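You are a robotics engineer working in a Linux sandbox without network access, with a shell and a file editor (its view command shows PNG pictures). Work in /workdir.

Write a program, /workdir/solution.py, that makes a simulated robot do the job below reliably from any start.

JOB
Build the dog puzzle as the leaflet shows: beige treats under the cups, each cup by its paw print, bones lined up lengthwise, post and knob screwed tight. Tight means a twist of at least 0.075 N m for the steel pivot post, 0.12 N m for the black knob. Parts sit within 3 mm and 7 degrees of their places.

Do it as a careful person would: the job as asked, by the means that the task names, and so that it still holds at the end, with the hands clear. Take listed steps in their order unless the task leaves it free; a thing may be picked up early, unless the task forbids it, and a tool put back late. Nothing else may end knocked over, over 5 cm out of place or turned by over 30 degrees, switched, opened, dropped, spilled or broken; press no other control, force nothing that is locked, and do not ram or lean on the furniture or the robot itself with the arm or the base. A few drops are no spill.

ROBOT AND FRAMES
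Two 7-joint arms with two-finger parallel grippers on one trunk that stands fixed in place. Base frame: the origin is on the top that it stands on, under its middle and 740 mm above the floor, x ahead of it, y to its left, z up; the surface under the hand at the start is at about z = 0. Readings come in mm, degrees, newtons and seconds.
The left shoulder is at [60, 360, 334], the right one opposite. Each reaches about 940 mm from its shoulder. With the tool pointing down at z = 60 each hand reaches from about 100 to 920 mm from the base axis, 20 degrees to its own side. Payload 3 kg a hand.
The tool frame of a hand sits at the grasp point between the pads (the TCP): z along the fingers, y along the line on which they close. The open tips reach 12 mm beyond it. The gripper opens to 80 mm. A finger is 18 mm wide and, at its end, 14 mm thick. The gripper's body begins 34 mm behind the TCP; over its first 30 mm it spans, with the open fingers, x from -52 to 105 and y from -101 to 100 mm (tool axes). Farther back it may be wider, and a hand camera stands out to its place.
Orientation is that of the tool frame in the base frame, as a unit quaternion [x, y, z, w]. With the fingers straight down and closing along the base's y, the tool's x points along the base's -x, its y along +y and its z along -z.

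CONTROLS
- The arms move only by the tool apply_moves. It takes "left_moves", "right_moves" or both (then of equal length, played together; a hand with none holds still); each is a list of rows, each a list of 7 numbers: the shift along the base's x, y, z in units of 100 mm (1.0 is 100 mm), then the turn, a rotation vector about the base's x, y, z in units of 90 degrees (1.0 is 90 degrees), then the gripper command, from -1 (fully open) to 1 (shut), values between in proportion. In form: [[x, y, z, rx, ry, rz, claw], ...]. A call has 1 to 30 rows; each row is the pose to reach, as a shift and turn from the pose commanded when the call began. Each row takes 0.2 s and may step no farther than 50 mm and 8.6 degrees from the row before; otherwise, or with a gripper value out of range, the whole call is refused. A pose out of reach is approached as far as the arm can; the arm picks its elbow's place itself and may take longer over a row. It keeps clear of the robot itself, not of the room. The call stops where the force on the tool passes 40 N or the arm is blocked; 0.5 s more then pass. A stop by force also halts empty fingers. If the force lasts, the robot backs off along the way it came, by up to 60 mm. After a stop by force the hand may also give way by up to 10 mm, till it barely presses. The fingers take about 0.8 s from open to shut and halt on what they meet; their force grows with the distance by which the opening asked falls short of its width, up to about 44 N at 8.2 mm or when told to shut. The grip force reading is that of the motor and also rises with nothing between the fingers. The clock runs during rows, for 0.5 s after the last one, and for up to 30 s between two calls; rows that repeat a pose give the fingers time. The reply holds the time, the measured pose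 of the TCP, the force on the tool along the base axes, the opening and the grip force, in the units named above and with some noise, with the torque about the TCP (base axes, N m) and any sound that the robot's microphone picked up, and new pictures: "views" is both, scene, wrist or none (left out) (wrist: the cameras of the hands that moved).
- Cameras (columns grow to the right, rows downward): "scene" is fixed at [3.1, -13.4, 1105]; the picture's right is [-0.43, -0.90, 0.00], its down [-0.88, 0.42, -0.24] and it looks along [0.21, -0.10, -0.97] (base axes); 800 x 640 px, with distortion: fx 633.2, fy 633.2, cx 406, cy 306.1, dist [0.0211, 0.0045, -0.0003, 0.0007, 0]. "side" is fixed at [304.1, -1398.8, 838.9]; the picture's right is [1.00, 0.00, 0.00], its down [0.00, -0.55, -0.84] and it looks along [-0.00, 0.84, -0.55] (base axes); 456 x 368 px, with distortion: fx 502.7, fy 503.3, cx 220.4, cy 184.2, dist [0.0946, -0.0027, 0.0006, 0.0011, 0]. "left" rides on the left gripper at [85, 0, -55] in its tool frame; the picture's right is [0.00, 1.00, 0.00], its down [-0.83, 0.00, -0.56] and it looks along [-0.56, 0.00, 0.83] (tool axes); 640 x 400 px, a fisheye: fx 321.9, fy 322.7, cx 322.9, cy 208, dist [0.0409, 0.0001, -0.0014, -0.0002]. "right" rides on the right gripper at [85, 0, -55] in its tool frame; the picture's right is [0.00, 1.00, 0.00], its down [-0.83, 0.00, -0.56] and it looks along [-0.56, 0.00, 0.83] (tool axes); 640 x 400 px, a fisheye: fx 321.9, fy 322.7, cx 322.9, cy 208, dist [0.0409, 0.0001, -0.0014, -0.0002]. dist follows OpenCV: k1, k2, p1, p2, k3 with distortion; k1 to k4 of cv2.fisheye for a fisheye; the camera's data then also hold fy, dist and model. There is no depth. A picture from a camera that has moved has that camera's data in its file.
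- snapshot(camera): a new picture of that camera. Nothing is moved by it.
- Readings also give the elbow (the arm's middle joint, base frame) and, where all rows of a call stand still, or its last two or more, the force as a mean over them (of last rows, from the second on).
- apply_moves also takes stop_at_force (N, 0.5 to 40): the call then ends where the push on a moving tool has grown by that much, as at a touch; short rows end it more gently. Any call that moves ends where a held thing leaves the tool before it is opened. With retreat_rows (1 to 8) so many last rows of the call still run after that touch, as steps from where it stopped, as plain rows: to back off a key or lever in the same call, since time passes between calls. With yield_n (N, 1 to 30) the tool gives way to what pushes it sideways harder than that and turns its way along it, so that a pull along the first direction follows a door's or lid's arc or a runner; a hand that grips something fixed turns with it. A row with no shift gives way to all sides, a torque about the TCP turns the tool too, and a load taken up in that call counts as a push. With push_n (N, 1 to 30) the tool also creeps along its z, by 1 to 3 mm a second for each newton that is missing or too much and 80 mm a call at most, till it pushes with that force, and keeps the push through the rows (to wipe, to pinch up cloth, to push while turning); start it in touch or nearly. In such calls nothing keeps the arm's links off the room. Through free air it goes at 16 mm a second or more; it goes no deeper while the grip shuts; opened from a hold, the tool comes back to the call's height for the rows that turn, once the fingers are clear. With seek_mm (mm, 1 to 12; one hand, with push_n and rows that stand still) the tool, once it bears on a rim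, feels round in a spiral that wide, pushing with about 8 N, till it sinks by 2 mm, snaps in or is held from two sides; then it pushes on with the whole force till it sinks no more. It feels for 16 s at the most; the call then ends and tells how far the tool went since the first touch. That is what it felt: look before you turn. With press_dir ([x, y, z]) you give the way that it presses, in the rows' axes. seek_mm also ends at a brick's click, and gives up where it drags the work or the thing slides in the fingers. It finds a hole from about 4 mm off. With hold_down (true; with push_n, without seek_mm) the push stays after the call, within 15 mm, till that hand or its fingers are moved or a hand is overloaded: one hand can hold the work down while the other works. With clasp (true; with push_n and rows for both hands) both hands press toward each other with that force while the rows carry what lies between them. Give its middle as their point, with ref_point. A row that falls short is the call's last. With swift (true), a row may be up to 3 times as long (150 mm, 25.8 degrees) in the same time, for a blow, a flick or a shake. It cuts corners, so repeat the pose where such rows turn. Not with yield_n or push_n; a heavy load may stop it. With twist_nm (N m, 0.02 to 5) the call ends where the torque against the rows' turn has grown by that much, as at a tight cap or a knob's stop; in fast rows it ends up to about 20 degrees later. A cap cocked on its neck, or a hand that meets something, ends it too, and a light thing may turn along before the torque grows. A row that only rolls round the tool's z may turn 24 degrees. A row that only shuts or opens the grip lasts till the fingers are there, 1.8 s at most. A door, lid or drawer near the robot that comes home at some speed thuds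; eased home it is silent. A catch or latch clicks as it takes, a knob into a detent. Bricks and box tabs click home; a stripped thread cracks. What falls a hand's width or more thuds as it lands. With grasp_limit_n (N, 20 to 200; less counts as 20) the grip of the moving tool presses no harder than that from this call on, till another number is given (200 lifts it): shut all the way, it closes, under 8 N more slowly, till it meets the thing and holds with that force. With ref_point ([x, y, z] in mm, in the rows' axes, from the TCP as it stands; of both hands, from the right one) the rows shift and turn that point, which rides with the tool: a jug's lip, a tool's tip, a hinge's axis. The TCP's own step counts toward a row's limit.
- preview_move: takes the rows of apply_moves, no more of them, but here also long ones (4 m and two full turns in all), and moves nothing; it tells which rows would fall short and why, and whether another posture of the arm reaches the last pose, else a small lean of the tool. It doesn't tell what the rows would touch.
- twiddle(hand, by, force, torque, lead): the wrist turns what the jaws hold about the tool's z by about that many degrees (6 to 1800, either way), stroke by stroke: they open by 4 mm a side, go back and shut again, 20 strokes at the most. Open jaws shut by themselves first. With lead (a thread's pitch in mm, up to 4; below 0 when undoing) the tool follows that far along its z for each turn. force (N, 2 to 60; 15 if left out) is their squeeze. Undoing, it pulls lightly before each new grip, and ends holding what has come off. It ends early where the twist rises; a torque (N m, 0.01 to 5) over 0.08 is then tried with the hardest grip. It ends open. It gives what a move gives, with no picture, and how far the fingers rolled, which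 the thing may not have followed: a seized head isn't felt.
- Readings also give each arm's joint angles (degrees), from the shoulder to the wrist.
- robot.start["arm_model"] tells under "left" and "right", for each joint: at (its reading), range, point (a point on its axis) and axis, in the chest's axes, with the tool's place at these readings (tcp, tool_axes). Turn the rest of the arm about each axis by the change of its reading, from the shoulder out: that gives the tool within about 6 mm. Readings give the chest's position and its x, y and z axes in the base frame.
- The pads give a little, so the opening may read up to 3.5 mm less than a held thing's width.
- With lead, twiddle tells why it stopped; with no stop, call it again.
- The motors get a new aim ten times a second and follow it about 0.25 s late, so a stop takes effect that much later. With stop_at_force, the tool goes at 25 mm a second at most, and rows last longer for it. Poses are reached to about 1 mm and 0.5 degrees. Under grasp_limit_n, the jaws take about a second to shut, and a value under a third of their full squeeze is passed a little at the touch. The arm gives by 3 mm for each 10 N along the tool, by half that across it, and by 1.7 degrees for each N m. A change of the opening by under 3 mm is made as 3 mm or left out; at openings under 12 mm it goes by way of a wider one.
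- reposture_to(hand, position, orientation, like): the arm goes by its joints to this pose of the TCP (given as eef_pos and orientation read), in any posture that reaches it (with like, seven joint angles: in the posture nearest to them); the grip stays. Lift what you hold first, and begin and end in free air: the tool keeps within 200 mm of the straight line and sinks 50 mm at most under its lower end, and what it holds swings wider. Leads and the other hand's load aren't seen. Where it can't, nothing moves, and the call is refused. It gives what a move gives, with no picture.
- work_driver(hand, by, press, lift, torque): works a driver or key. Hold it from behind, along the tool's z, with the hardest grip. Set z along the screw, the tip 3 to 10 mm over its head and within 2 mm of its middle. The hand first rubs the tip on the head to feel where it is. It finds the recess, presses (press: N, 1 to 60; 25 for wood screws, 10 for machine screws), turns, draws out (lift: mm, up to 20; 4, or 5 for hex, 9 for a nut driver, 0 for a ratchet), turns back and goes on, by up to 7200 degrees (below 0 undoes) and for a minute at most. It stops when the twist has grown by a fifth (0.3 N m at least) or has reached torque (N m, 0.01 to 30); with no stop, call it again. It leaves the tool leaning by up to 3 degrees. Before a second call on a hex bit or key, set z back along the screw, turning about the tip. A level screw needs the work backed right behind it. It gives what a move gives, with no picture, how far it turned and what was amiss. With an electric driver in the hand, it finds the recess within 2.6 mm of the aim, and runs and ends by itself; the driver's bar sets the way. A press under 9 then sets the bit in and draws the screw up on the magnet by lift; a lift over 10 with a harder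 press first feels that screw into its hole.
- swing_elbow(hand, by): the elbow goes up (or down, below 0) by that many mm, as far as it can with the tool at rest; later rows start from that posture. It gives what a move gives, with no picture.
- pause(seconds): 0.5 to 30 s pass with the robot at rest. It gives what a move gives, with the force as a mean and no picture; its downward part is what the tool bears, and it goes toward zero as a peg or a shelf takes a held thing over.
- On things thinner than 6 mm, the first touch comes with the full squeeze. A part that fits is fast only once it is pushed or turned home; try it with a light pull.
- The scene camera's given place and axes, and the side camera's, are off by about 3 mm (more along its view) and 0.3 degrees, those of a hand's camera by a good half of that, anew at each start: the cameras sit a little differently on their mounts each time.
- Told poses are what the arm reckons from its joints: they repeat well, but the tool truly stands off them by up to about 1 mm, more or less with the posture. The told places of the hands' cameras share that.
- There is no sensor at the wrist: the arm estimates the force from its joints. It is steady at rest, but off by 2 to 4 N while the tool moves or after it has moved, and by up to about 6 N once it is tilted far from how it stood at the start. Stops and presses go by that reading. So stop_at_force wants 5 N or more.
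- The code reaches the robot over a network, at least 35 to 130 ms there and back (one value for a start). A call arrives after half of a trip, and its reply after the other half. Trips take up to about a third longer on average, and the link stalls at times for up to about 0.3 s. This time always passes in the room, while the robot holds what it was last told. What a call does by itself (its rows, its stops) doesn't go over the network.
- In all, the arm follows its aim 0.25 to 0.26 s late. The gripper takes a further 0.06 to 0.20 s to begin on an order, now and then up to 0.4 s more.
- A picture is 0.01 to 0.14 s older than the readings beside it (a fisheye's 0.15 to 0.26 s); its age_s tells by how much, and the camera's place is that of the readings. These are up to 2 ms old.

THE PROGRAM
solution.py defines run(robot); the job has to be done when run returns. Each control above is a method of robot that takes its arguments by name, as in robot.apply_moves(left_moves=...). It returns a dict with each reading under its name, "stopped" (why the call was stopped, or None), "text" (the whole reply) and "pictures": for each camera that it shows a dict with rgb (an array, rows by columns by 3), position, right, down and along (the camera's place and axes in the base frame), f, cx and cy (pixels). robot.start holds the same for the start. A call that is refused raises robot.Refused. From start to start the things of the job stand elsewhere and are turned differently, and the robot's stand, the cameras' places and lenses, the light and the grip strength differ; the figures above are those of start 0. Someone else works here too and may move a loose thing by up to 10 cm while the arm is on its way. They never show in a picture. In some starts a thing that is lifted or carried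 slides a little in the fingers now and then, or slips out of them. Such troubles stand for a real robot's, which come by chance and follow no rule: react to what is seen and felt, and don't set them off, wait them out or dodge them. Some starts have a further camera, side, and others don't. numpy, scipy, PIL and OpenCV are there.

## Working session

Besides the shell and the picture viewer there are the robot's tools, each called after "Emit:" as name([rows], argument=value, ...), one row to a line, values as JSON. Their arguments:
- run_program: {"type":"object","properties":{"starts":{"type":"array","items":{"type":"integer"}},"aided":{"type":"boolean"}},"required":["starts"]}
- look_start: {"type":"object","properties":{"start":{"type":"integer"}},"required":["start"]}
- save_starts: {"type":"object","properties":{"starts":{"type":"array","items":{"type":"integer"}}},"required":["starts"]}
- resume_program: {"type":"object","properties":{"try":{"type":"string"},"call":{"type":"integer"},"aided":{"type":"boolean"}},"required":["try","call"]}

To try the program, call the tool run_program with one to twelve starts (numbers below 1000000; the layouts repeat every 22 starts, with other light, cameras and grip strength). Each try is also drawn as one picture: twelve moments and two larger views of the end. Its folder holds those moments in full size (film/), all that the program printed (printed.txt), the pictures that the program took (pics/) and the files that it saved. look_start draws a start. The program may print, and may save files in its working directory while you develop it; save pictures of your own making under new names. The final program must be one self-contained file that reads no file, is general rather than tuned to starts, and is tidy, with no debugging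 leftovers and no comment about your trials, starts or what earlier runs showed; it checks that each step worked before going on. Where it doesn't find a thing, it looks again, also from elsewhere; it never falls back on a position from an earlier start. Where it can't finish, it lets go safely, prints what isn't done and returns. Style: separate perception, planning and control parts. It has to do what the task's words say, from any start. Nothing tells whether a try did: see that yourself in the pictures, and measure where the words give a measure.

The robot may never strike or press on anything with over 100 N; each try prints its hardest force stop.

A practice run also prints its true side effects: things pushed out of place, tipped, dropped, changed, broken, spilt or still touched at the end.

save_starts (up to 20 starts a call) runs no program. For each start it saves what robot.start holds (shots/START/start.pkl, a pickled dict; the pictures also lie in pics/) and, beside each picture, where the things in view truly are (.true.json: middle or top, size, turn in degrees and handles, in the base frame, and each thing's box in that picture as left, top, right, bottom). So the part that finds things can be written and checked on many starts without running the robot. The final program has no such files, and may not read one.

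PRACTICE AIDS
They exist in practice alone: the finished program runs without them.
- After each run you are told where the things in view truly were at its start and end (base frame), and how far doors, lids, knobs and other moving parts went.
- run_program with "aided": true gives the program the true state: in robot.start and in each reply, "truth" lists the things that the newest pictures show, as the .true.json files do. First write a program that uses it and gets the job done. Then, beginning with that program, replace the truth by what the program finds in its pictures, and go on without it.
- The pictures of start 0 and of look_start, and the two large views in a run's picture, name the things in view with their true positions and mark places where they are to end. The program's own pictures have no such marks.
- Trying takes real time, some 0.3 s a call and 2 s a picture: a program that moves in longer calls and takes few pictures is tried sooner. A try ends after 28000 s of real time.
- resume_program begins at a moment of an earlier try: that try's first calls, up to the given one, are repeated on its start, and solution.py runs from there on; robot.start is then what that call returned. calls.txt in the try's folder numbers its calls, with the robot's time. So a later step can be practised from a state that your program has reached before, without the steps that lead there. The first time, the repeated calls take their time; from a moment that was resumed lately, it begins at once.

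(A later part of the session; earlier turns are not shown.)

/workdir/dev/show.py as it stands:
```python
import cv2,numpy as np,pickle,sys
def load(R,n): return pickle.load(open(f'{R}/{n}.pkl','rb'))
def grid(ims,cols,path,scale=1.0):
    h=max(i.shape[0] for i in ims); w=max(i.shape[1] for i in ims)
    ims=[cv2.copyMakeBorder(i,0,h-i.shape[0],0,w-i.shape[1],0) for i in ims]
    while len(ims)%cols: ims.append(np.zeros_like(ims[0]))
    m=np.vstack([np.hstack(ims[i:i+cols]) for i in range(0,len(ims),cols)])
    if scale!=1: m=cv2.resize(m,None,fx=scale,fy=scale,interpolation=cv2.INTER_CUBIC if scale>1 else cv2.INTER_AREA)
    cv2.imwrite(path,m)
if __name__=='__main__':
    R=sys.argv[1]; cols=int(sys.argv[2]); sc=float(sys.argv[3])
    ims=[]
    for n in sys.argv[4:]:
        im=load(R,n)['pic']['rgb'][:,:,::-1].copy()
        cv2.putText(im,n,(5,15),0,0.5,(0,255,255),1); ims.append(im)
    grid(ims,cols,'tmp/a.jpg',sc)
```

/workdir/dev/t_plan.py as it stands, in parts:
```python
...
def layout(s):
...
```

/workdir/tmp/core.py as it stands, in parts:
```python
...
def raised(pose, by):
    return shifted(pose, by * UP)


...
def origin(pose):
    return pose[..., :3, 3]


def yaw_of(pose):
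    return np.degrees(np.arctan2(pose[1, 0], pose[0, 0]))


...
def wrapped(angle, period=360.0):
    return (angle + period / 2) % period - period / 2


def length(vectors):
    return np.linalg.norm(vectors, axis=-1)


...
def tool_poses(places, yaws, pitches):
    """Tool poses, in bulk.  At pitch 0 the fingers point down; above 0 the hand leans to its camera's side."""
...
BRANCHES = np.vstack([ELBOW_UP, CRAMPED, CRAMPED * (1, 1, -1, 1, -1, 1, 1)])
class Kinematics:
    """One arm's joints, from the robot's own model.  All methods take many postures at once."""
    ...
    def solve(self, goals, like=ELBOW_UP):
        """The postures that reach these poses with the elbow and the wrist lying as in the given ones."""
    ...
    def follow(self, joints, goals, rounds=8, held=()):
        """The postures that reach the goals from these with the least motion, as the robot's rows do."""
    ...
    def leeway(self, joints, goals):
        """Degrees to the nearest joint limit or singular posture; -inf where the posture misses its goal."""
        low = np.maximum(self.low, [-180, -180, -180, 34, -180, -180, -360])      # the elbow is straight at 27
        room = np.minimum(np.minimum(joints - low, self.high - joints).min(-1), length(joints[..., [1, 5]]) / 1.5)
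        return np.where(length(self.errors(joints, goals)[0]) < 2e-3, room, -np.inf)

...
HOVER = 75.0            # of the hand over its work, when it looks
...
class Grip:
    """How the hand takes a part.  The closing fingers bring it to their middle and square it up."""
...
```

```bash
cd /workdir && cat dev/harness.py dev/replay.py dev/sum.py dev/t_plan.py mk.sh; ls runs | tail -30; df -h . | tail -1
```

```text
# ---------------- dev harness (not part of the final program) ----------------
import pickle as _pickle, time as _time, traceback as _tb
_LOG = []; _REC = []; _STATE = {'n': 0, 't': 0}
def _fmt(v):
    if isinstance(v, (np.ndarray, list, tuple)):
        try: return '[' + ' '.join(f'{float(x):.1f}' for x in np.ravel(v)) + ']'
        except Exception: return str(v)
    if isinstance(v, (float, np.floating)): return f'{v:.2f}'
    return str(v)
def note(*a):
    _LOG.append(f"#{_STATE['n']} t{_STATE['t']:.0f} " + ' '.join(_fmt(v) for v in a))
class _Rec:
    def __init__(s, r): s._r = r; s.start = r.start; s.Refused = r.Refused; _REC.append(('start', None, s._slim(r.start)))
    def _slim(s, rep):
        d = dict(rep); d['pictures'] = {c: {k: v for k, v in p.items() if k != 'rgb'} for c, p in (rep.get('pictures') or {}).items()}
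        return d
    def __getattr__(s, name):
        f = getattr(s._r, name)
        def g(**kw):
            _STATE['n'] += 1
            try: rep = f(**kw)
            except s.Refused as e:
                _REC.append((name, kw, str(e))); note('REFUSED', name, str(e)[:200]); raise
            _STATE['t'] = rep.get('time_s', _STATE['t']); _REC.append((name, kw, s._slim(rep)))
            if name == 'preview_move' and 'every row' not in rep['text']: note('   pv:', rep['text'][:230])
            if name == 'apply_moves' and rep.get('stopped') and 'stop_at_force' not in kw: note('   stopped:', rep['stopped'])
            if 'left the tool' in str(rep.get('stopped')):
                side = kw.get('hand') or ('left' if 'left_moves' in kw else 'right')
                note('SLIP', name, side, rep[side + '_eef_pos'], 'from', [r for _, _, r in _REC[:-1] if isinstance(r, dict) and 'time_s' in r and side + '_eef_pos' in r][-1][side + '_eef_pos'], 'w', rep[side + '_gripper_width'])
            for t in rep.get('truth') or []:
                key = (t['name'], tuple(np.round(np.array(t['centre']) / 10)))
                if t.get('tilt', 0) > 12 and key not in _TILTED and t['centre'][2] < 70: _TILTED.add(key); note('TILTED', t['name'], t['centre'], t['tilt'], t['yaw'])
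            return rep
        return g
_TILTED = set()
_KINDS = [*LOOSE_KINDS, POST, BOARD, *(k for ks in TOPPLED.values() for k in ks)]
_CHECK = []
def _plain(v):
    if isinstance(v, Part): return ('PART', {k: _plain(x) for k, x in vars(v).items()})
    if isinstance(v, Kind): return ('KIND', _KINDS.index(v))
    if isinstance(v, set): return ('SET', [_plain(x) for x in v])
    if isinstance(v, list): return [_plain(x) for x in v]
    return v.copy() if isinstance(v, np.ndarray) else v
def _rich(v):
    if isinstance(v, tuple) and len(v) == 2 and isinstance(v[0], str):
        if v[0] == 'SET': return {_rich(x) for x in v[1]}
        if v[0] == 'KIND' and isinstance(v[1], str): return next(k for k in _KINDS if k.name == v[1])
        return _KINDS[v[1]] if v[0] == 'KIND' else Part(**{k: _rich(x) for k, x in v[1].items()})
    return [_rich(x) for x in v] if isinstance(v, list) else v
def _restore(b, c):
    b.world = World(np.eye(4), np.array([(-FAR, -900), (770, c['world'].get('left_edge', 0))]), None); vars(b.world).update({k: _rich(v) for k, v in c['world'].items()}); b.cups = _rich(c['cups']); b.planner = Planner(b.world, b.arms)
    for a, d in zip(b.arms, c['arms']): vars(a).update(d)
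_fit = Builder.fit; _STATE['step'] = 0; _STATE['from'] = 0; _STATE['to'] = 99
def _fit_saved(self, seat):
    k = _STATE['step']; _STATE['step'] += 1
    if not _STATE['from'] <= k <= _STATE['to']: return
    _CHECK.append(dict(step=k, call=_STATE['n'], world={a: _plain(v) for a, v in vars(self.world).items()}, cups=_plain(list(self.cups)),
                       arms=[{a: getattr(arm, a) for a in ('aim', 'opening', 'mount', 'cast')} for arm in self.arms], start=_STATE['start']))
    note('STEP', k, seat.kind.name)
    try: return _fit(self, seat)
    except Setback as e:
        if seat.kind.shape not in (TREAT, CUP) or self.load: raise
        note('FAILED', e)
Builder.fit = _fit_saved
def _run(robot):
    _STATE['start'] = _REC[0][2]
    if RESUME:
        c = [c for c in _pickle.load(open(f'/workdir/runs/{RESUME[0]}/check.pkl', 'rb')) if c['step'] == RESUME[1]][0]
        now = robot.start; robot.start = _STATE['start'] = c['start']; _STATE['from'] = RESUME[1]; _STATE['to'] = (RESUME + (99,))[2]
        _REC[0] = ('start', None, dict(c['start'], pictures=_REC[0][2]['pictures'])); _REC.extend([('skipped', None, {})] * c['call']); _STATE['n'] = c['call']
        def survey(self, attempt):
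            self.body.readings = now; _restore(self, c)
            for a in self.arms: note('calib', a.side, a.mount)
        Builder.survey = survey
    _run0(robot)
_run0 = run
def run(robot):
    t0 = _time.time(); c0 = _time.process_time()
    import builtins
    def _print(*a): note('PRINT', *a); builtins.print(*a)
    globals()['print'] = _print
    try: _run(_Rec(robot))
    except Exception:
        note('CRASH', _tb.format_exc()); builtins.print('CRASH', _tb.format_exc()[-400:])
    note('END real', _time.time() - t0, 'cpu', _time.process_time() - c0)
    open('log.txt', 'w').write('\n'.join(_LOG) + '\n'); _pickle.dump(_REC, open('rec.pkl', 'wb')); _pickle.dump(_CHECK, open('check.pkl', 'wb'))

"""Offline access to a try: rec(R)[n] = (name, kwargs, reply) of call n; view(R,n,side) builds a View."""
import sys,glob,pickle,os,re; sys.path.insert(0,'/workdir/dev'); sys.path.insert(0,'/workdir')
import numpy as np, cv2
src=open('/workdir/tmp/core.py').read()
def note(*a): print(*[np.round(v,2) if isinstance(v,(np.ndarray,float)) else v for v in a])
exec(src)
from show import grid
np.set_printoptions(precision=2,suppress=True,linewidth=190)
class Try:
    def __init__(s,R):
        s.R=glob.glob(f'/workdir/runs/{R}*')[0]; s.rec=pickle.load(open(s.R+'/rec.pkl','rb')); s.log=open(s.R+'/log.txt').read().split('\n')
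        s.files={}; cnt={}
        fs={c:sorted(glob.glob(f'{s.R}/pics/*_{c}.png'),key=lambda f:int(os.path.basename(f).split('_')[0])) for c in('left','right','scene','side')}
        for n,(name,kw,rep) in enumerate(s.rec):
            if isinstance(rep,dict):
                for c in rep.get('pictures',{}):
                    k=cnt.get(c,0); cnt[c]=k+1
                    if k<len(fs[c]): s.files[n,c]=fs[c][k]
        s.mount={}; s.cast={}
        for l in s.log:
            m=re.search(r'calib (\w+) \[([^\]]*)\]',l)
            if m: s.mount[m[1]]=np.array(m[2].split(),float)
    def reply(s,n):
        rep=dict(s.rec[n][2]); rep['pictures']={c:dict(p,rgb=cv2.imread(s.files[n,c])[:,:,::-1].copy()) for c,p in rep.get('pictures',{}).items()}
        return rep
    def robot(s):
        class Rb: start=s.rec[0][2]; Refused=KeyError
        return Rb
    def body(s,n):
        b=Body(s.robot()); b.readings=s.reply(n)
        for a in b.arms: a.aim=a.pose; a.mount=s.mount.get(a.side,NO_MOUNT_ERROR)
        return b
    def arm(s,n,side=None):
        b=s.body(n); side=side or [c for c in b.readings['pictures'] if c in('left','right')][0]
        a=b.arms[side=='right']
        if side not in s.cast and s.rec[1][0]=='skipped': s.cast[side]=pickle.load(open(s.R+'/check.pkl','rb'))[0]['arms'][side=='right']['cast']
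        if side not in s.cast:
            k=min(k for k,c in s.files if c==side and k>0); a0=s.body(k).arms[side=='right']; s.cast[side]=a0.last_view().cast
        a.cast=s.cast[side]; return a
    def view(s,n,side=None):
        a=s.arm(n,side); v=a.last_view(); v.rgb=a.body.readings['pictures'][a.side]['rgb']; return v
    def truth(s,n,name=''):
        return [t for t in s.rec[n][2].get('truth',[]) if name in t['name']]
    def calls(s,pat): return [int(l.split()[0][1:]) for l in s.log if re.search(pat,l) and l.startswith('#')]
def crop(v,pts,size=400,m=12,marks=None,mask=False):
    uv=v.project(pts); uv=np.clip(uv,0,(639,399))
    lo=np.maximum(uv.min(0).astype(int)-m,0); hi=uv.max(0).astype(int)+m
    S=size/max(hi-lo); rgb=v.rgb.astype(np.float32)
    if mask: rgb=rgb*(0.6+0.4*(v.clear==FAR)[...,None])
    im=cv2.resize(rgb[lo[1]:hi[1],lo[0]:hi[0],::-1],None,fx=S,fy=S,interpolation=cv2.INTER_CUBIC)
    im=np.clip(im*min(3,235/np.percentile(im,99.5)),0,255).astype(np.uint8)
    for k,mk in enumerate(marks or []):
        for p in (v.project(mk)-lo+.5)*S-.5: cv2.circle(im,(int(round(p[0])),int(round(p[1]))),1,[(255,0,255),(0,255,0),(255,255,0)][k],-1)
    return im
def edges_of(v,shape,pose): return carry(pose,v.visible_edges(shape,pose)[0][:,:3])
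def full(v,mask=True): return (v.rgb[:,:,::-1]*((0.55+0.45*(v.clear==FAR)[...,None]) if mask else 1)).astype(np.uint8)
"""Short summary of tries: odd lines of the log only."""
import sys,glob,re,os
for R in sys.argv[1:]:
  for d in sorted(glob.glob(f'/workdir/runs/{R}*')):
    if not os.path.exists(d+'/log.txt'): print('==',d,'no log'); continue
    L=open(d+'/log.txt').read().split('\n'); print('==',os.path.basename(d)); step=''; out=[]
    for l in L:
        w=l.split(); num=lambda t:[float(x) for x in re.findall(r'-?\d+\.\d+',t)]
        if len(w)<3 or not l.startswith('#'): continue
        k=w[2]; v=num(l); odd=False
        if k=='STEP': step=l.split('STEP')[1]; continue
        if k=='calib': odd=len(v)>6 and v[6]<.9
        elif k=='plan': odd=v[3]>40 or 'direct' not in l; l=re.sub(r'Grip\(width=[^,]*, ','(',l).replace('offset','o').replace('pitch','p').replace('side','s').replace('skew','k')
        elif k=='seen': odd=v[3]<.4 or v[4]>5 or 'True' in l
        elif k=='bottom': odd=v[3]<.55
        elif k=='held': odd=max(map(abs,v[:3]))>2.2 or max(map(abs,v[3:6]))>2 or v[6]<.35
        elif k=='base': odd=max(map(abs,v[:3]))>2.4 or abs(v[3])>1.2 or v[4]<.7
        elif k=='lower': odd=abs(v[0])>2.5
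        elif k=='rest': odd=max(map(abs,v[:2]))>2.8 or abs(v[2])>3.9 or abs(v[3])>2 or v[4]<.42
        elif k=='post': odd=v[3]>2.5 or v[-1]<.55
        elif k=='grip': odd=False
        elif k=='twiddle': odd=w[3]=='True' and not (v[0]<15 or 325<v[0]<365 or 650<v[0]<700); l=' '.join(w[:5])+' '+str(v[1:4])
        elif k in('no','SWING','END','REFUSED'): odd=False
        else: odd=True
        if odd: out.append(f'{step[:12]:12}|'+l[:130])
    print('\n'.join(out[:int(os.environ.get('N',30))]+(['...']+out[-2:] if len(out)>int(os.environ.get('N',30)) else [])))
"""Offline planning over the 22 layouts, from the true places (the untold parts are found in the scene picture or guessed)."""
import sys; sys.path.insert(0,'dev')
from replay import *
import json,time
KN={k.name.split()[0]:k for k in (BEIGE,BROWN,*CUPS,ORANGE,TEAL,WHITE)}
def layout(s):
    T={}
    for f in glob.glob(f'shots/{s}/pics/*.true.json'):
        for t in json.load(open(f))['things']: T[(t['name'],tuple(t['centre']))]=t
    parts=[]
    for (n,c),t in T.items():
        if 'board' in n: b=upright((c[0],c[1],0),t['yaw'])
        else: parts.append(Part(KN[n.split()[0]],upright((c[0],c[1],0),t['yaw'])))
    return b,parts
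def make(s):
    st=pickle.load(open(f'shots/{s}/start.pkl','rb'))
    class Rb: start=st; Refused=KeyError
    B=Builder(Rb); b,parts=layout(s); by=b[1,3]
    foot=np.array([(533,y) for y in np.arange(by-535,by-95,10)]); leaf=np.vstack([lifted(foot+(z*.53,0),z) for z in np.arange(0,275,15)])
    B.world=W=World(b,max(448,by+660),leaf)
    v=B.body.view(st['pictures']['scene']); W.observe(v)
    extra=[p for k in (BLOCK,SPACER,COLLAR,KNOB) for p in W.best(k) if not any(overlap(p,q) for q in parts)]
    W.loose=parts+extra
    r=dict(st)
    for a in B.arms:
        a.aim=PARKED[a.side]; r[a.side+'_joint angles']=a.parked_posture
    B.body.readings=r; B.planner=Planner(W,B.arms)
    return B
if __name__=='__main__':
  for s in map(int,sys.argv[1:]):
    B=make(s); W=B.world; b=W.board; out=[]; t0=time.time()
    seats=leaflet_steps((CUPS[0],CUPS[3],CUPS[1],CUPS[2]))
    for seat in seats:
        k=seat.kind; nm=k.name[:3]
        if not W.best(k): out.append(nm+':unseen')
        for it in range(3):
            if not W.best(k): break
            tg=Station(k,seat.pose(seat.release,W.built(seat.base).pose),4.0)
            try: e=B.planner.errand(W.best(k),tg)
            except Setback as e: out.append(f'{nm}:FAIL{origin(W.best(k)[0].pose)[:2].round()}'); break
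            staged=e.station is not tg; tr=e.transfer
            fl=lambda st:('F' if abs(st.posture[4])>110 else '')+('s' if abs(st.posture[2])>25 else '')
            if tr.cost>20 or staged: out.append(f"{nm}:{tr.arm.side[0]}{tr.grip.pitch}{'o%d'%tr.grip.offset if tr.grip.offset else ''}{'W' if tr.grip.side else ''}{'K' if tr.grip.skew else ''}{fl(tr.pick)}/{fl(tr.place)}c{tr.cost:.0f}"+(f'->{origin(e.station.pose)[:2].round()}' if staged else '')+(f'RAKE {e.part.kind.name} h{heading(tr.place.tool):.0f} t{tilt_of(e.path[0]):.0f} {origin(e.path[-1])[:2].round()}' if e.quarry else ''))
            if e.quarry: e.quarry.pose=upright((origin(e.path[-1])-8*unit(origin(e.path[-1])-origin(e.path[-2])))*(1,1,0)); continue
            W.forget(e.part); W.post_in_block&=k is not POST
            if not staged: break
            W.loose.append(Part(k,e.station.pose))
        W.fitted.append(Part(k,seat.pose(seat.rest,W.built(seat.base).pose)))
    print(s,origin(b.pose)[:2],f'{time.time()-t0:.0f}s',*out,flush=True)
#!/bin/sh
# ./mk.sh [TRY STEP [LAST_STEP]]  (resume from a checkpoint)
cd /workdir && cat src/a_parts.py src/b_see.py src/c_kin.py src/d_plan.py src/e_control.py src/f_job.py > tmp/core.py && cat tmp/core.py dev/harness.py > solution.py
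if [ -n "$1" ]; then echo "RESUME = ('$1', $2, ${3:-99})" >> solution.py; grep "STEP $2 " runs/$1/log.txt; else echo "RESUME = None" >> solution.py; fi
python3 -c "import solution" && wc -l tmp/core.py
031_start152
031_start153
032_start133
033_start131
034_start138
035_start10
036_start10
037_start50
038_start177
038_start180
038_start182
038_start183
038_start185
038_start187
038_start188
038_start190
038_start192
038_start195
038_start196
038_start197
042_start202
042_start203
042_start205
042_start206
042_start213
042_start214
042_start220
042_start236
042_start239
042_start250
/dev/vda        252G  3.0G   79G   4% /
```

```bash
cd /workdir && N=40 python3 dev/sum.py 038_start197 038_start195 038_start188 038_start187 | cut -c1-170
```

```text
== 038_start197
 4 red cup  |#91 t181    stopped: stopped in row 2 (left hand): the held thing left the tool; the commanded pose is now the measured one
 4 red cup  |#91 t181 SLIP apply_moves left [361.7 225.7 121.2] from [361.7 225.5 76.0] w 0.00
 4 red cup  |#91 t181 TILTED red hiding cup [358.0 154.0 22.0] 104 -89.00
 4 red cup  |#91 t181 PRINT the part slipped out of the fingers
 4 red cup  |#92 t182 TILTED red hiding cup [363.0 77.0 19.0] 115 43.00
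 4 red cup  |#93 t183 TILTED red hiding cup [342.0 63.0 19.0] 115 56.00
 4 red cup  |#94 t184 plan red cup [342.4 61.4 0.0] right 32.57 106.17 (p=-45, o=np.float64(-17.504079755808526), s=0.0, k=180, tip=83) [66.6 3
 4 red cup  |#100 t199 bottom [342.0 60.3 -0.0] 0.25 0.87 [0.5 0.2 24.0]
 4 red cup  |#102 t201 TILTED red hiding cup [342.0 58.0 49.0] 114 47.00
 4 red cup  |#103 t203 held [2.5 -0.3 -8.8] [0.1 -3.4 0.1] 0.56 0.78 20.80
 4 red cup  |#107 t213 TILTED red hiding cup [347.0 39.0 41.0] 31 53.00
 4 red cup  |#108 t215 TILTED red hiding cup [348.0 40.0 34.0] 32 53.00
 4 red cup  |#113 t223 seen [374.8 39.6 0.0] 0.72 29.77 False
 4 red cup  |#122 t237 held [-0.9 0.6 -2.9] [0.1 0.1 0.0] 0.76 0.83 20.80
 4 red cup  |#125 t242 lower True 4.05 [-0.2 -0.0 4.1] [-1.4 0.4 -1.4]
 4 red cup  |#126 t245    stopped: stopped in row 3 (right hand): it sank and bears again, or is held from two sides; the commanded pose is now
 4 red cup  |#126 t245 seek [0.3 -0.5 -1.7]
 5 blue cup |#142 t270 lower True 4.10 [0.3 -0.2 4.1] [-2.3 -1.1 -0.8]
 5 blue cup |#143 t272    stopped: stopped in row 3 (right hand): it sank and bears again, or is held from two sides; the commanded pose is now
 5 blue cup |#143 t272 seek [-0.1 -0.7 -1.7]
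 7 green cup|#171 t326    stopped: stopped in row 2 (left hand): the held thing left the tool; the commanded pose is now the measured one
 7 green cup|#171 t326 SLIP apply_moves left [554.4 147.5 120.5] from [554.2 147.7 74.7] w 0.00
 7 green cup|#171 t326 TILTED green hiding cup [653.0 129.0 19.0] 115 -113.00
 7 green cup|#171 t326 PRINT the part slipped out of the fingers
 7 green cup|#172 t327 TILTED green hiding cup [655.0 129.0 19.0] 115 -113.00
 7 green cup|#174 t330 plan green cup [652.8 130.5 0.0] left 22.25 169.02 (p=16, o=np.float64(-17.504079755808526), s=0.0, k=0, tip=-81) [20.4 
 7 green cup|#178 t340 bottom [651.3 130.5 -0.9] 0.46 0.59 [-13.3 -0.2 21.6]
 7 green cup|#180 t343 TILTED green hiding cup [654.0 129.0 49.0] 114 -117.00
 7 green cup|#185 t357 TILTED green hiding cup [342.0 33.0 43.0] 33 -166.00
 7 green cup|#186 t359 TILTED green hiding cup [343.0 32.0 34.0] 33 -166.00
 7 green cup|#192 t369 seen [350.7 51.7 0.0] 0.78 13.15 False
 9 spacer   |#230 t508 seen [454.1 -107.0 0.0] 0.39 0.00 True
 10 orange b|#244 t530 plan orange bone [132.7 -528.3 0.0] right 31.90 4.62 (p=-31, o=57.0, s=0.0, k=0.0, tip=0.0) [-147.6 54.7 92.5 168.7 -72.
 10 orange b|#248 t542 steer [-75.6 43.6 45.8 29.1 -36.2 -8.3 3.1] [66.6 -70.6 -44.1 6.7 60.1 -46.2 -41.3]
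 10 orange b|#250 t544 steer [-83.5 56.7 59.6 29.8 -30.9 -4.7 6.9] [85.9 -88.7 -65.8 6.3 62.5 -39.7 -48.6]
 10 orange b|#253 t548 steer [-4.9 1.6 -4.1 11.0 -7.3 -3.4 6.0] [-0.1 -1.5 0.4 0.1 0.6 -1.3 -0.4]
 10 orange b|#254 t548    pv: right hand would fall short: row 6 (row 6: the arm would meet the robot's body; short by 13.0 mm and 0.0 degrees;
 10 orange b|#257 t551 steer [-0.1 26.5 0.1 15.0 -0.6 1.0 0.1] [-1.7 -12.3 4.0 0.8 5.7 -11.1 -3.6]
 10 orange b|#257 t551 PRINT the right arm has no clear way
 10 orange b|#260 t554 plan orange bone [130.9 -529.5 0.0] right 40.88 -17.20 (p=-38, o=0.0, s=0.0, k=-22, tip=0.0) [-158.7 47.9 91.5 168.2 -64
...
 10 orange b|#312 t635 PRINT no arm can take the orange bone where it lies
 10 orange b|#315 t650 PRINT Not done: orange bone, brown treat, brown treat, teal bone, brown treat, brown treat, white bone, collar, knob
== 038_start195
            |#12 t27 calib left [0.0 0.6 3.8 -0.1 -0.1 -0.0] 0.76 [286.6 -189.5 0.0] -94.81
 2 beige tre|#64 t132 held [-0.4 -0.0 -3.2] [0.0 -1.0 -0.0] 0.84 0.74 22.30
 2 beige tre|#70 t141 base board [-0.0 -0.3 0.3] -0.03 0.69 0.31
 6 yellow cu|#136 t261 base board [-0.1 0.1 -0.1] 0.03 0.68 0.36
 7 green cup|#145 t278 base board [0.6 0.1 0.3] -0.08 0.69 0.35
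 7 green cup|#151 t288 base board [-0.0 0.0 0.2] -0.01 0.66 0.33
 10 orange b|#188 t427 search orange bone [285.7 -189.5] []
 10 orange b|#190 t431 search orange bone [375.0 -145.9] []
 10 orange b|#192 t435 search orange bone [145.0 -145.9] []
 10 orange b|#195 t444 search orange bone [375.0 -395.9] []
 10 orange b|#195 t444 search orange bone [145.0 -395.9] []
 10 orange b|#197 t448 search orange bone [575.0 -145.9] []
 10 orange b|#199 t452 search orange bone [375.0 104.1] []
 10 orange b|#201 t456 search orange bone [145.0 104.1] []
 10 orange b|#205 t464 search orange bone [575.0 -395.9] []
 10 orange b|#208 t470 search orange bone [575.0 104.1] []
 10 orange b|#213 t478 search orange bone [375.0 -645.9] []
 10 orange b|#215 t483 search orange bone [145.0 -645.9] []
 10 orange b|#217 t490 search orange bone [575.0 -645.9] []
 10 orange b|#219 t494 PRINT the right arm was stopped: stopped (right hand): the force on the tool passed its limit at 40 N (the readings are 
 10 orange b|#222 t497 search orange bone [695.6 -432.8] []
 10 orange b|#225 t502 search orange bone [575.0 -482.5] []
 10 orange b|#228 t508 search orange bone [575.0 -232.5] []
 10 orange b|#232 t516 search orange bone [575.0 -732.5] []
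 10 orange b|#234 t521 search orange bone [375.0 -482.5] []
 10 orange b|#236 t525 search orange bone [375.0 -232.5] []
 10 orange b|#238 t532 search orange bone [375.0 -732.5] []
 10 orange b|#242 t542 search orange bone [575.0 17.5] []
 10 orange b|#244 t546 search orange bone [375.0 17.5] []
 10 orange b|#244 t546 search orange bone [145.0 -482.5] []
 10 orange b|#248 t555 search orange bone [145.0 -232.5] []
 10 orange b|#253 t565 search orange bone [145.0 -732.5] [200.1 -476.6 0.0]
 10 orange b|#253 t565 plan orange bone [200.1 -476.6 0.0] right 39.44 -129.13 (p=-45, o=57.0, s=0.0, k=0.0, tip=0.0) [21.8 61.5 -86.6 167.3 75
 10 orange b|#258 t579 seen [200.1 -476.6 0.0] 0.19 0.00 True
 10 orange b|#278 t623 PRINT the left hand was held up on its way down
 10 orange b|#291 t644 held [0.1 0.0 -5.3] [0.0 0.2 -0.1] 0.88 0.63 33.90
 12 brown tr|#328 t709 base orange bone [0.5 0.2 -0.3] 0.02 0.69 0.67
 14 brown tr|#363 t773 base teal bone [1.4 -0.6 -0.2] -0.01 0.60 0.73
 14 brown tr|#363 t773 rest brown treat [-0.6 3.2 2.9] 0.00 0.49 1.00
 15 brown tr|#378 t798 rest brown treat [-0.9 3.0 3.2] 0.00 0.49 1.00
== 038_start188
 0 beige tre|#23 t65    pv: right hand would fall short: row 1 (row 1: the arm would meet the robot's body; short by 23.0 mm and 0.0 degrees; n
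 3 beige tre|#76 t166 plan yellow cup [469.4 281.7 0.0] right 12.20 105.00 (p=30, o=0, s=0.0, k=0.0, tip=0.0) [57.2 45.5 -2.6 87.1 45.0 35.3 -8
 3 beige tre|#86 t189 rake [175.0 327.6 0.0] 0.66 [187.7 324.5 72.0] [192.8 266.9 50.5] 0.00
 11 brown tr|#249 t562 rest brown treat [-2.7 -1.2 2.0] 0.00 0.41 1.00
 14 brown tr|#293 t640 PRINT the left arm was stopped: stopped (left hand): the force on the tool passed its limit at 40 N (the readings are fr
 18 knob    |#367 t929 twiddle True 711.00 [305.1, 189.9, 136.4]
== 038_start187
 5 blue cup |#116 t228 lower True 5.26 [-0.4 1.0 5.3] [-0.7 0.7 0.9]
 5 blue cup |#117 t232    stopped: stopped in row 3 (right hand): it sank and bears again, or is held from two sides; the commanded pose is now
 5 blue cup |#117 t232 seek [-0.6 0.3 -1.0]
 6 yellow cu|#133 t260 held [0.8 0.4 -6.8] [-0.1 -1.1 -0.0] 0.81 0.84 20.80
 8 post     |#166 t319 lower True 7.62 [-0.3 -0.3 7.6] [-0.6 -1.6 -0.1]
 8 post     |#167 t324    stopped: stopped in row 3 (left hand): it sank and bears again, or is held from two sides; the commanded pose is now 
 8 post     |#167 t324 seek [-0.6 0.4 0.3]
 9 spacer   |#190 t431 lower True 36.45 [-0.1 -0.2 36.5] [0.9 -0.6 1.3]
 9 spacer   |#191 t436    stopped: stopped in row 3 (left hand): it sank and bears again, or is held from two sides; the commanded pose is now 
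 9 spacer   |#191 t436 seek [-0.5 0.8 -5.5]
 10 orange b|#195 t441 plan orange bone [190.3 -471.1 0.0] left 31.43 32.95 (p=-31, o=57.0, s=0.0, k=0.0, tip=0.0) [55.0 73.3 36.1 49.9 -4.5 55
 10 orange b|#202 t458    stopped: stopped in row 3 (left hand): the held thing left the tool; the commanded pose is now the measured one
 10 orange b|#202 t458 SLIP apply_moves left [237.2 -440.2 49.9] from [237.2 -439.9 20.2] w 0.00
 10 orange b|#202 t458 PRINT the part slipped out of the fingers
 10 orange b|#205 t462 plan orange bone [190.1 -471.6 0.0] right 40.77 -147.26 (p=0, o=-57.0, s=0.0, k=0.0, tip=0.0) [-126.6 -15.7 85.5 167.7 -
 10 orange b|#209 t473 steer [-68.5 7.8 44.9 28.6 -63.3 -62.7 -64.6] [106.3 -8.2 -110.1 22.5 89.8 35.7 -94.4]
 10 orange b|#212 t478 steer [-0.1 5.3 0.1 11.8 -0.8 0.3 1.0] [0.1 -0.3 -0.2 0.1 0.6 -0.2 -0.7]
 10 orange b|#214 t481 steered [-0.8 2.6 2.4 -1.4 -6.2 1.5 7.7]
 10 orange b|#216 t482    pv: right hand would fall short: row 1 (row 1: the arm would meet the robot's body; short by 55.0 mm and 0.0 degrees;
 10 orange b|#216 t482 plan orange bone [191.2 -471.9 0.0] right 38.79 32.82 (p=0, o=57.0, s=0.0, k=0.0, tip=0.0) [-126.0 -18.0 84.5 168.6 -125
 10 orange b|#218 t490 steer [0.2 6.7 0.2 11.4 -3.3 1.0 3.4] [0.3 -1.7 -0.7 0.7 3.1 -1.2 -3.4]
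 10 orange b|#220 t493    stopped: stopped in row 6 (right hand): the arm was blocked (arm near the robot's body); the commanded pose is now th
 10 orange b|#220 t493 PRINT the right arm was stopped: stopped in row 6 (right hand): the arm was blocked (arm near the robot's body); the com
 10 orange b|#223 t496 plan orange bone [190.7 -471.7 0.0] right 39.44 10.86 (p=-38, o=0.0, s=0.0, k=-22, tip=0.0) [-133.5 48.4 92.7 170.3 -65.
 10 orange b|#226 t507 steer [-0.0 25.6 0.0 15.0 -0.3 0.5 0.1] [-1.9 -10.8 4.6 1.0 5.6 -9.3 -4.3]
 10 orange b|#228 t511 steered [-11.3 -26.3 19.0 2.7 16.6 -22.2 -12.7]
 12 brown tr|#288 t622 held [-1.5 -0.5 -2.8] [0.1 -0.4 0.0] 0.91 0.76 22.60
```

```bash
cd /workdir && cat dev/t_see.py | head -60; (python3 dev/t_see.py new3 > tmp/new3.txt 2>&1 &) 
```

```text
"""Detection on labelled pictures. python3 dev/t_see.py TAG  (uses tmp/core.py) ; compare: python3 dev/t_see.py A B"""
import sys; sys.path.insert(0,'dev')
import os; os.environ['OMP_NUM_THREADS']=os.environ['OPENBLAS_NUM_THREADS']='1'
from colours import *
cv2.setNumThreads(1)
SUN=['042_start202','042_start205','042_start206','042_start214','042_start220','042_start236','042_start239','038_start182','038_start195','038_start196']
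DULL=['038_start177','038_start180','038_start183','038_start187','038_start190','038_start197','042_start250','042_start213']
def one(R):
    T=Try(R); extras(T); out=[]; pics=[k for k in T.files if k[1] in('left','right') and k[0]>0]
    seen=T.calls(r' seen | search ') if R[:3]=='038' else []
    pics=[k for k in pics if k[0]<=3]+([k for k in pics if k[0]>21][:12] if R[:3]=='042' else [k for k in pics if k[0] in seen][:24])
    b=T.truth(2,'board')[0]; board=upright((*b['centre'][:2],0),b['yaw'])
    W=World(board,*find_surroundings([T.view(n,c) for n,c in pics[:4]],board))
    for n,c in pics:
        v=T.view(n,c); allp=things(T,n); arm=T.arm(n,c)
        W.fitted=[Part(NAMES[t['name'].split()[0]],upright((*t['centre'][:2],t['foot_top_z'][0]),t['yaw'])) for t in T.truth(n) if t['foot_top_z'][0]>5 and t['name'].split()[0] in NAMES]
        if n>(T.calls('STEP 8 ') or [999])[0]: allp=allp+[p for _,p in T.extra]
        area=TABLE_AREA if n<=3 else around(arm.pose,130 if arm.pose[2,3]<150 else 250)
        W.loose=[]; W.observe(v,area); vv=v.without([W.board.skin,W.leaflet]); used=set()
        for p in allp:
            hit=[s for s in W.loose if s.kind is p.kind and apart(s.pose,p.pose)<9]; used|=set(map(id,hit))
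            top=carry(p.pose,lifted(p.kind.shape.outline,p.kind.shape.level)); xy=origin(p.pose)[:2]
            late=n>(T.calls('STEP 8 ') or [999])[0] and p.kind in OTHER.values()
            if vv.shows(top).mean()>.9 and (xy>area[0]).all() and (xy<area[1]).all() and not (late and not hit):
                out.append((R,n,c,p.kind.name,tuple(xy.round()),hit[0].score if hit else 0,apart(hit[0].pose,p.pose) if hit else np.nan,length(origin(p.pose)-v.eye),np.exp(sample(v.logs,v.project(carry(p.pose,lifted(p.kind.shape.outline*1.8,0))))[:,0].mean())))
        out+=[(R,n,c,'FP '+s.kind.name,tuple(origin(s.pose)[:2].round()),s.score,np.nan,length(origin(s.pose)-v.eye),0) for s in W.loose if id(s) not in used and not any(s.kind is p.kind and apart(s.pose,p.pose)<30 for p in allp)]
    return out
def report(tag):
    rows=pickle.load(open(f'tmp/see_{tag}.pkl','rb')); print('==',tag)
    for k in sorted({r[3] for r in rows if r[3][:2]!='FP'}):
        s=''
        for name,sel in (('far',lambda r:r[7]>400 and r[8]<120),('near',lambda r:r[7]<=400 and r[8]<120),('sunfar',lambda r:r[7]>400 and r[8]>=120),('sunnear',lambda r:r[7]<=400 and r[8]>=120)):
            sc=np.array([r[5] for r in rows if r[3]==k and sel(r)]); s+=f' {name} {int((sc>0).sum()):3}/{len(sc):3} {sc[sc>0].mean() if (sc>0).any() else 0:.2f}' if len(sc) else ' '*(len(name)+14)
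        fp=[r[5] for r in rows if r[3]=='FP '+k]; print(f'{k:13}{s} FP {len(fp)} {max(fp,default=0):.2f}')
if __name__=='__main__':
    if len(sys.argv)==2:
        import multiprocessing as mp
        with mp.Pool(2) as P: pickle.dump(sum(P.map(one,SUN+DULL,1),[]),open(f'tmp/see_{sys.argv[1]}.pkl','wb'))
    for t in sys.argv[1:]: report(t)
```

```bash
cd /workdir && sed -i 's/B.world=W=World(b,max(448,by+660),leaf)/B.world=W=World(b,np.array([(-FAR,by-650),(770,max(448,by+660))]),leaf)/; s/v=B.body.view(st\[.pictures.\]\[.scene.\]); W.observe(v)/v=B.body.view(st["pictures"]["scene"]); v.cast=v.find_cast(); W.observe(v)/' dev/t_plan.py && cat > tmp/q.py <<'E'
import sys; sys.path.insert(0,'dev')
from t_plan import *
for s in range(22):
    st=pickle.load(open(f'shots/{s}/start.pkl','rb')); b,parts=layout(s)
    sh=[Kinematics(st,a).shoulder for a in('left','right')]
    out=[]
    for p in parts:
        for k,S in enumerate(sh):
            d=(origin(p.pose)-S)[:2]; r=length(d)
            if r<(290 if p.kind.shape.period else 200):
                out.append(f"{p.kind.name[:3]}:{'LR'[k]} r{r:.0f} b{np.degrees(np.arctan2(d[1],d[0])):.0f}"+(f" rel{wrapped(yaw_of(p.pose)-np.degrees(np.arctan2(d[1],d[0])),180):.0f}" if p.kind.shape.period else ''))
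    print(s,sh[1].round(),origin(b)[:2],*out,sep=' | ')
E
python3 tmp/q.py
```

```text
0 | [  60. -360.  334.] | [ 318. -225.] | ora:R r176 b-73 rel-27 | tea:R r283 b-32 rel-22
1 | [  60. -360.  334.] | [ 279. -220.] | ora:R r184 b-61 rel-88
2 | [  60. -360.  334.] | [ 279. -247.] | blu:L r184 b-54 | ora:R r232 b-55 rel19
3 | [  60. -360.  334.] | [ 300. -184.] | ora:R r222 b-45 rel-19
4 | [  60. -360.  334.] | [257. 181.] | bei:L r129 b8 | bei:L r147 b53 | bei:L r190 b18
5 | [  60. -360.  334.] | [ 260. -185.] | blu:L r194 b-71 | ora:R r176 b-33 rel-6 | tea:R r288 b-18 rel-77
6 | [  60. -360.  334.] | [ 285. -228.] | ora:R r157 b-71 rel-55 | tea:R r279 b-36 rel-63
7 | [  60. -360.  334.] | [ 286. -121.] | blu:L r168 b-59 | ora:R r167 b-44 rel26
8 | [  60. -360.  334.] | [ 261. -222.] | blu:L r189 b-84 | ora:R r209 b-51 rel-17
9 | [  60. -360.  334.] | [284. 186.] | bei:L r109 b14 | bei:L r200 b26 | ora:R r261 b76 rel6
10 | [  60. -360.  334.] | [305. -10.] | bei:L r160 b-14 | blu:L r152 b-79 | ora:R r188 b45 rel-40 | tea:R r221 b3 rel-17
11 | [  60. -360.  334.] | [ 298. -208.] | ora:R r170 b-41 rel74
12 | [  60. -360.  334.] | [305. 190.] | bei:L r122 b-16 | bei:L r176 b22
13 | [  60. -360.  334.] | [ 322. -186.] | ora:R r194 b-44 rel0
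14 | [  60. -360.  334.] | [ 321. -222.] | ora:R r156 b-54 rel4 | tea:R r276 b-30 rel-88
15 | [  60. -360.  334.] | [ 324. -133.] | blu:L r194 b-78 | ora:R r202 b-43 rel-54 | tea:R r256 b-11 rel-89
16 | [  60. -360.  334.] | [ 264. -210.] | blu:L r187 b-82 | ora:R r153 b-66 rel-52 | tea:R r257 b-31 rel-69
17 | [  60. -360.  334.] | [ 294. -219.] | ora:R r190 b-44 rel-24
18 | [  60. -360.  334.] | [277.  81.] | bei:L r186 b-71 | bei:L r148 b19 | ora:R r224 b58 rel-83 | bro:L r182 b1
19 | [  60. -360.  334.] | [ 286. -190.] | blu:L r188 b-55 | ora:R r183 b-40 rel-89 | tea:R r285 b-29 rel-62
20 | [  60. -360.  334.] | [323. -21.] | bei:L r146 b-68 | bei:L r133 b-28 | ora:R r158 b41 rel-57 | tea:R r256 b12 rel85
21 | [  60. -360.  334.] | [ 303. -211.] | ora:R r184 b-67 rel72 | tea:R r263 b-35 rel-73
```

```bash
cd /workdir && cat > tmp/q.py <<'E'
import sys; sys.path.insert(0,'dev')
from t_plan import *
st=pickle.load(open('shots/1/start.pkl','rb')); K=Kinematics(st,'right'); S=K.shoulder
b=np.radians(-60); out=np.array([np.cos(b),np.sin(b),0])
for name,head in (('inward',0),('tang+',90),('tang-',-90),('45',45),('-45',-45)):
  for pitch in (0,-16,-31,-45,-55,16,29):
    row=[]
    for like in (BRANCHES[0],BRANCHES[1],BRANCHES[6]):
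      rs=np.arange(120,330,5.); h=-60+head+(180 if pitch<0 else 0)
      T=tool_poses(np.array([(S+r*out)*(1,1,0)+(0,0,20) for r in rs]),h,pitch)
      q=K.solve(T,np.tile(like,(len(T),1))); q2=K.follow(q,raised(T,HOVER)); ok=(K.leeway(q,T)>3)&(K.leeway(q2,raised(T,HOVER))>3)
      f=lambda m:int(rs[m].min()) if m.any() else 0
      row.append((f(ok&(q2[:,3]<163)),f(ok&(q[:,3]<163))))
    print(name,pitch,row)
E
python3 tmp/q.py
```

```text
inward 0 [(0, 0), (0, 310), (0, 310)]
inward -16 [(0, 0), (295, 295), (295, 295)]
inward -31 [(0, 0), (0, 0), (0, 0)]
inward -45 [(0, 0), (0, 0), (0, 0)]
inward -55 [(0, 0), (0, 0), (0, 0)]
inward 16 [(0, 0), (325, 325), (295, 295)]
inward 29 [(0, 0), (0, 0), (0, 0)]
tang+ 0 [(0, 0), (0, 310), (0, 310)]
tang+ -16 [(0, 295), (0, 295), (0, 305)]
tang+ -31 [(315, 270), (315, 280), (320, 275)]
tang+ -45 [(290, 240), (290, 255), (290, 240)]
tang+ -55 [(265, 210), (265, 230), (260, 205)]
tang+ 16 [(0, 295), (0, 295), (0, 305)]
tang+ 29 [(320, 270), (320, 280), (320, 280)]
tang- 0 [(0, 0), (0, 0), (0, 310)]
tang- -16 [(0, 295), (0, 305), (0, 295)]
tang- -31 [(315, 270), (320, 275), (315, 280)]
tang- -45 [(290, 240), (290, 240), (290, 255)]
tang- -55 [(265, 210), (260, 205), (265, 230)]
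tang- 16 [(0, 0), (0, 0), (0, 0)]
tang- 29 [(0, 0), (0, 0), (0, 0)]
45 0 [(0, 0), (0, 310), (0, 310)]
45 -16 [(0, 295), (0, 0), (0, 300)]
45 -31 [(0, 295), (0, 300), (0, 300)]
45 -45 [(0, 310), (0, 310), (0, 320)]
45 -55 [(0, 310), (0, 310), (0, 325)]
45 16 [(0, 295), (0, 0), (0, 300)]
45 29 [(0, 290), (0, 295), (0, 300)]
-45 0 [(0, 0), (0, 310), (0, 310)]
-45 -16 [(0, 295), (0, 300), (0, 215)]
-45 -31 [(0, 295), (0, 300), (0, 300)]
-45 -45 [(0, 310), (0, 320), (0, 310)]
-45 -55 [(0, 310), (0, 325), (0, 310)]
-45 16 [(0, 0), (0, 0), (0, 215)]
-45 29 [(0, 0), (0, 0), (0, 0)]
```

```bash
cd /workdir && sed -i 's/(180 if pitch<0 else 0)/(180 if pitch>0 else 0)/' tmp/q.py && python3 tmp/q.py | grep -v tang
```

```text
inward 0 [(0, 0), (0, 310), (0, 310)]
inward -16 [(305, 290), (305, 280), (305, 280)]
inward -31 [(245, 230), (245, 225), (245, 225)]
inward -45 [(190, 170), (190, 165), (190, 165)]
inward -55 [(155, 130), (155, 120), (155, 120)]
inward 16 [(305, 290), (305, 280), (305, 280)]
inward 29 [(255, 240), (255, 235), (255, 235)]
45 0 [(0, 0), (0, 310), (0, 310)]
45 -16 [(315, 290), (320, 275), (310, 305)]
45 -31 [(265, 240), (265, 230), (265, 255)]
45 -45 [(215, 190), (215, 175), (215, 200)]
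45 -55 [(180, 145), (175, 130), (180, 155)]
45 16 [(315, 290), (325, 325), (0, 0)]
45 29 [(275, 250), (275, 240), (270, 260)]
-45 0 [(0, 0), (0, 310), (0, 310)]
-45 -16 [(315, 290), (310, 305), (320, 275)]
-45 -31 [(265, 240), (265, 255), (265, 230)]
-45 -45 [(215, 190), (215, 200), (215, 175)]
-45 -55 [(180, 145), (180, 155), (175, 130)]
-45 16 [(315, 290), (310, 305), (320, 275)]
-45 29 [(275, 250), (270, 260), (275, 240)]
```

```bash
cd /workdir && cat > tmp/q.py <<'E'
import glob,re,collections
rows=[]
for d in sorted(glob.glob('runs/03[0-8]*')+glob.glob('runs/029*')):
    try: L=open(d+'/log.txt').read().split('\n')
    except: continue
    for i,l in enumerate(L):
        if ' plan ' in l and 'Grip(' in l:
            m=re.search(r'plan (.*?) \[([^\]]*)\] (\w+) (\S+) (\S+) Grip\((.*?)\) \[([^\]]*)\]',l)
            if not m: continue
            q=[float(x) for x in m[7].split()]
            if len(q)!=7: continue
            if q[3]>161 or abs(q[2])>45 or abs(q[4])>110:
                ev=''
                for k in L[i+1:i+30]:
                    w=k.split()
                    if len(w)<3: continue
                    if w[2]=='grip': ev+='OK'; break
                    if w[2]=='plan': break
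                    ev+={'REFUSED':'r','steer':'s','PRINT':'P','pv:':'v'}.get(w[2],'')
                p=re.search(r'pitch=(-?\d+)',m[6])[1]
                rows.append((q[3],f"{d[5:8]}_{int(d.split('start')[1])%22:<2} {m[1][:6]} {m[3][0]} p{p:>3} j {q[1]:.0f} {q[2]:.0f} {q[3]:.0f} {q[4]:.0f} {q[5]:.0f} {ev}"))
rows.sort()
for i in range(0,len(rows),3): print(' | '.join(f'{r[1]:52}' for r in rows[i:i+3]))
E
python3 tmp/q.py; cat tmp/new3.txt
```

```text
030_18 beige  r p 13 j 82 70 57 -59 78 OK            | 031_18 beige  r p 13 j 82 70 57 -59 78 OK            | 030_15 spacer l p  8 j 79 71 76 -66 73 OK           
031_11 spacer l p 24 j 43 45 123 -68 14 OK           | 030_11 spacer l p 24 j 43 45 123 -68 13 OK           | 038_11 spacer l p 24 j 43 45 123 -68 13 OK          
030_20 beige  r p 24 j 38 45 128 -18 13 OK           | 038_11 beige  r p 24 j 66 77 131 -55 72 OK           | 031_11 beige  r p 24 j 68 77 134 -56 68 OK          
030_11 beige  r p 24 j 68 77 134 -56 68 OK           | 031_7  orange r p 16 j 14 40 158 156 -30 OK          | 030_7  orange r p 16 j 14 41 158 155 -29 OK         
031_21 orange r p  8 j 13 59 159 140 -26 OK          | 038_1  beige  l p  0 j 3 0 161 -0 16 OK              | 038_6  orange r p  8 j 15 -68 161 -139 -27 OK       
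029_4  beige  l p-31 j -1 -0 161 1 50 OK             | 031_1  beige  l p 16 j -0 -8 161 19 33 OK            | 031_4  beige  l p-31 j -1 -0 161 0 50 OK            
038_16 orange r p  8 j 15 -69 161 -140 -26 OK        | 030_17 beige  l p-16 j -0 -9 162 22 32 OK            | 031_11 beige  l p  0 j 3 1 162 -0 16 OK             
038_4  beige  l p-31 j -1 -0 162 1 50 OK             | 031_6  orange r p  8 j 16 -71 162 -137 -27 OK        | 038_11 beige  l p  0 j 3 0 162 -0 16 OK             
030_11 beige  l p  0 j 3 0 162 -0 16 OK              | 031_21 beige  l p 16 j -1 0 162 -1 35 OK             | 031_21 beige  l p 16 j -1 0 162 -1 35 OK            
031_7  brown  l p-16 j -1 2 162 -3 35 OK             | 038_4  beige  l p 13 j 11 -49 162 -158 -26 OK        | 029_19 teal b r p-31 j -1 -5 162 35 45 OK           
029_4  beige  l p 13 j 11 -49 162 -158 -26 OK        | 031_4  beige  l p 13 j 11 -49 162 -158 -26 OK        | 038_21 beige  l p 16 j -1 0 162 -1 35 OK            
030_7  brown  l p-16 j -1 2 162 -2 35 OK             | 038_7  beige  l p-31 j -1 -1 162 4 50 OK             | 038_7  brown  l p-16 j -1 2 162 -2 35 OK            
038_9  blue c l p-31 j -8 -1 162 4 56 OK             | 029_9  blue c l p-31 j -8 0 162 -3 56 OK             | 030_13 teal b r p-31 j -1 -4 162 42 43 OK           
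030_15 beige  l p-24 j -2 -6 162 23 41 OK            | 031_9  blue c l p-31 j -8 0 162 -3 56 OK             | 038_19 teal b r p-31 j -2 -5 162 34 45 OK           
030_15 green  l p -8 j -6 1 163 -1 32 OK             | 030_16 green  l p-16 j -8 -0 163 0 41 OK             | 030_17 orange r p-38 j 57 -86 163 59 88 OK          
031_9  beige  l p-16 j -2 1 163 -1 35 OK             | 038_9  beige  l p-16 j -2 1 163 -1 35 OK             | 029_4  red cu l p -8 j -7 -1 163 1 32 OK            
031_6  red cu l p -8 j -7 -1 163 1 32 OK             | 038_6  red cu l p -8 j -7 -1 163 1 32 OK             | 029_9  beige  l p-16 j -2 1 163 -1 35 OK            
029_9  teal b r p  0 j 2 0 163 -0 15 OK              | 030_6  red cu l p -8 j -7 -1 163 1 32 OK             | 031_4  red cu l p -8 j -7 -1 163 1 32 OK            
031_9  teal b r p  0 j 1 -0 163 0 16 OK              | 031_14 orange r p-38 j -1 0 163 -2 56 OK             | 038_4  red cu l p -8 j -7 -1 163 1 32 OK            
031_14 orange r p-38 j -1 0 163 -2 56 OK             | 038_9  teal b r p  0 j 1 0 163 -0 16 OK              | 030_14 orange r p-38 j -1 0 164 -2 56 OK            
030_16 blue c l p-45 j -6 -0 164 3 67 OK             | 031_21 red cu l p  8 j -7 -2 164 2 31 OK             | 031_21 red cu l p -8 j -7 1 164 -1 32 OK            
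038_21 red cu l p -8 j -7 1 164 -1 32 OK             | 038_14 orange r p-38 j -2 0 164 -1 56 OK             | 030_1  beige  l p  8 j -1 -4 164 2 25 OK            
029_4  teal b r p -8 j -1 15 164 -12 24 OK           | 031_4  teal b r p -8 j -2 14 164 -11 24 OK           | 038_4  teal b r p -8 j -2 14 164 -11 24 OK          
030_13 beige  l p  0 j 1 -2 164 0 15 OK              | 038_16 blue c l p-45 j -6 -1 164 10 66 OK            | 031_21 brown  l p  0 j 1 4 165 -0 14 OK             
031_6  teal b r p-38 j 58 -90 165 74 97 OK           | 030_16 orange r p-45 j -1 -3 165 20 59 OK            | 030_6  orange r p-45 j -1 -3 165 21 59 OK           
031_21 teal b r p-38 j -3 -4 165 43 49 OK            | 038_16 teal b r p-38 j -3 -4 165 41 50 OK            | 030_16 teal b r p-38 j -2 -4 165 41 49 OK           
030_15 orange r p-38 j 46 -90 166 65 85 OK           | 030_1  orange r p-45 j 60 -86 166 75 104 OK          | 031_1  orange r p-45 j 60 -86 166 74 104 OK         
038_1  orange r p-45 j 59 -87 166 75 103 OK          | 029_12 beige  l p-38 j -3 2 166 -9 55 OK             | 038_12 beige  l p-38 j -4 2 166 -9 55 OK            
030_13 orange r p-38 j -4 -0 167 0 55 OK             | 031_7  orange r p-38 j 60 87 167 -62 91 rrrrP        | 030_14 teal b r p-38 j -3 -3 167 57 45 OK           
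030_7  orange r p-38 j 62 86 167 -63 93 rrrrP        | 029_19 orange r p-45 j 60 -87 167 75 104 OK          | 031_14 teal b r p-38 j -4 -3 167 56 45 OK           
031_14 teal b r p-38 j -4 -3 167 56 45 OK            | 038_7  orange r p-38 j 62 87 167 -63 92 rsrsrsOK     | 038_19 orange r p-45 j 62 -87 167 76 105 OK         
038_14 teal b r p-38 j -4 -3 167 57 45 OK            | 030_11 orange r p  0 j -16 -86 168 130 -21 v         | 038_11 orange r p  0 j -16 86 168 -130 -21 rsrsv    
031_11 orange r p  0 j -15 -85 168 131 -20 rrrrPPPPP | 031_11 orange r p  0 j -15 85 168 -131 -20 rrrrP     | 031_21 orange r p  0 j -11 -83 168 140 -18 rrrrP    
038_21 orange r p  0 j -12 -83 168 138 -18 rsrsvrsvrsvP | 038_21 orange r p  0 j -12 -82 168 138 -18 rsrsrsvrsvPPPP | 031_21 orange r p-38 j 48 92 168 -64 85 rrrrP       
038_21 orange r p-38 j 48 92 168 -64 85 rsvrsvrsvrsvP | 031_21 orange r p  0 j -12 -82 168 137 -18 rrrrPPPP  | 038_11 orange r p  0 j -18 84 169 -125 -22 rsP      
038_21 orange r p-31 j 55 92 169 -72 86 rsrsrsvrsP   | 031_21 orange r p-31 j 54 93 169 -72 86 rrrrP        | 033_21 orange r p-31 j 54 93 169 -72 86 rsrsrsOK    
038_11 orange r p-38 j 48 93 170 -65 85 rsOK         | 031_11 orange r p-38 j 48 93 170 -65 86 rrrrP       
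```

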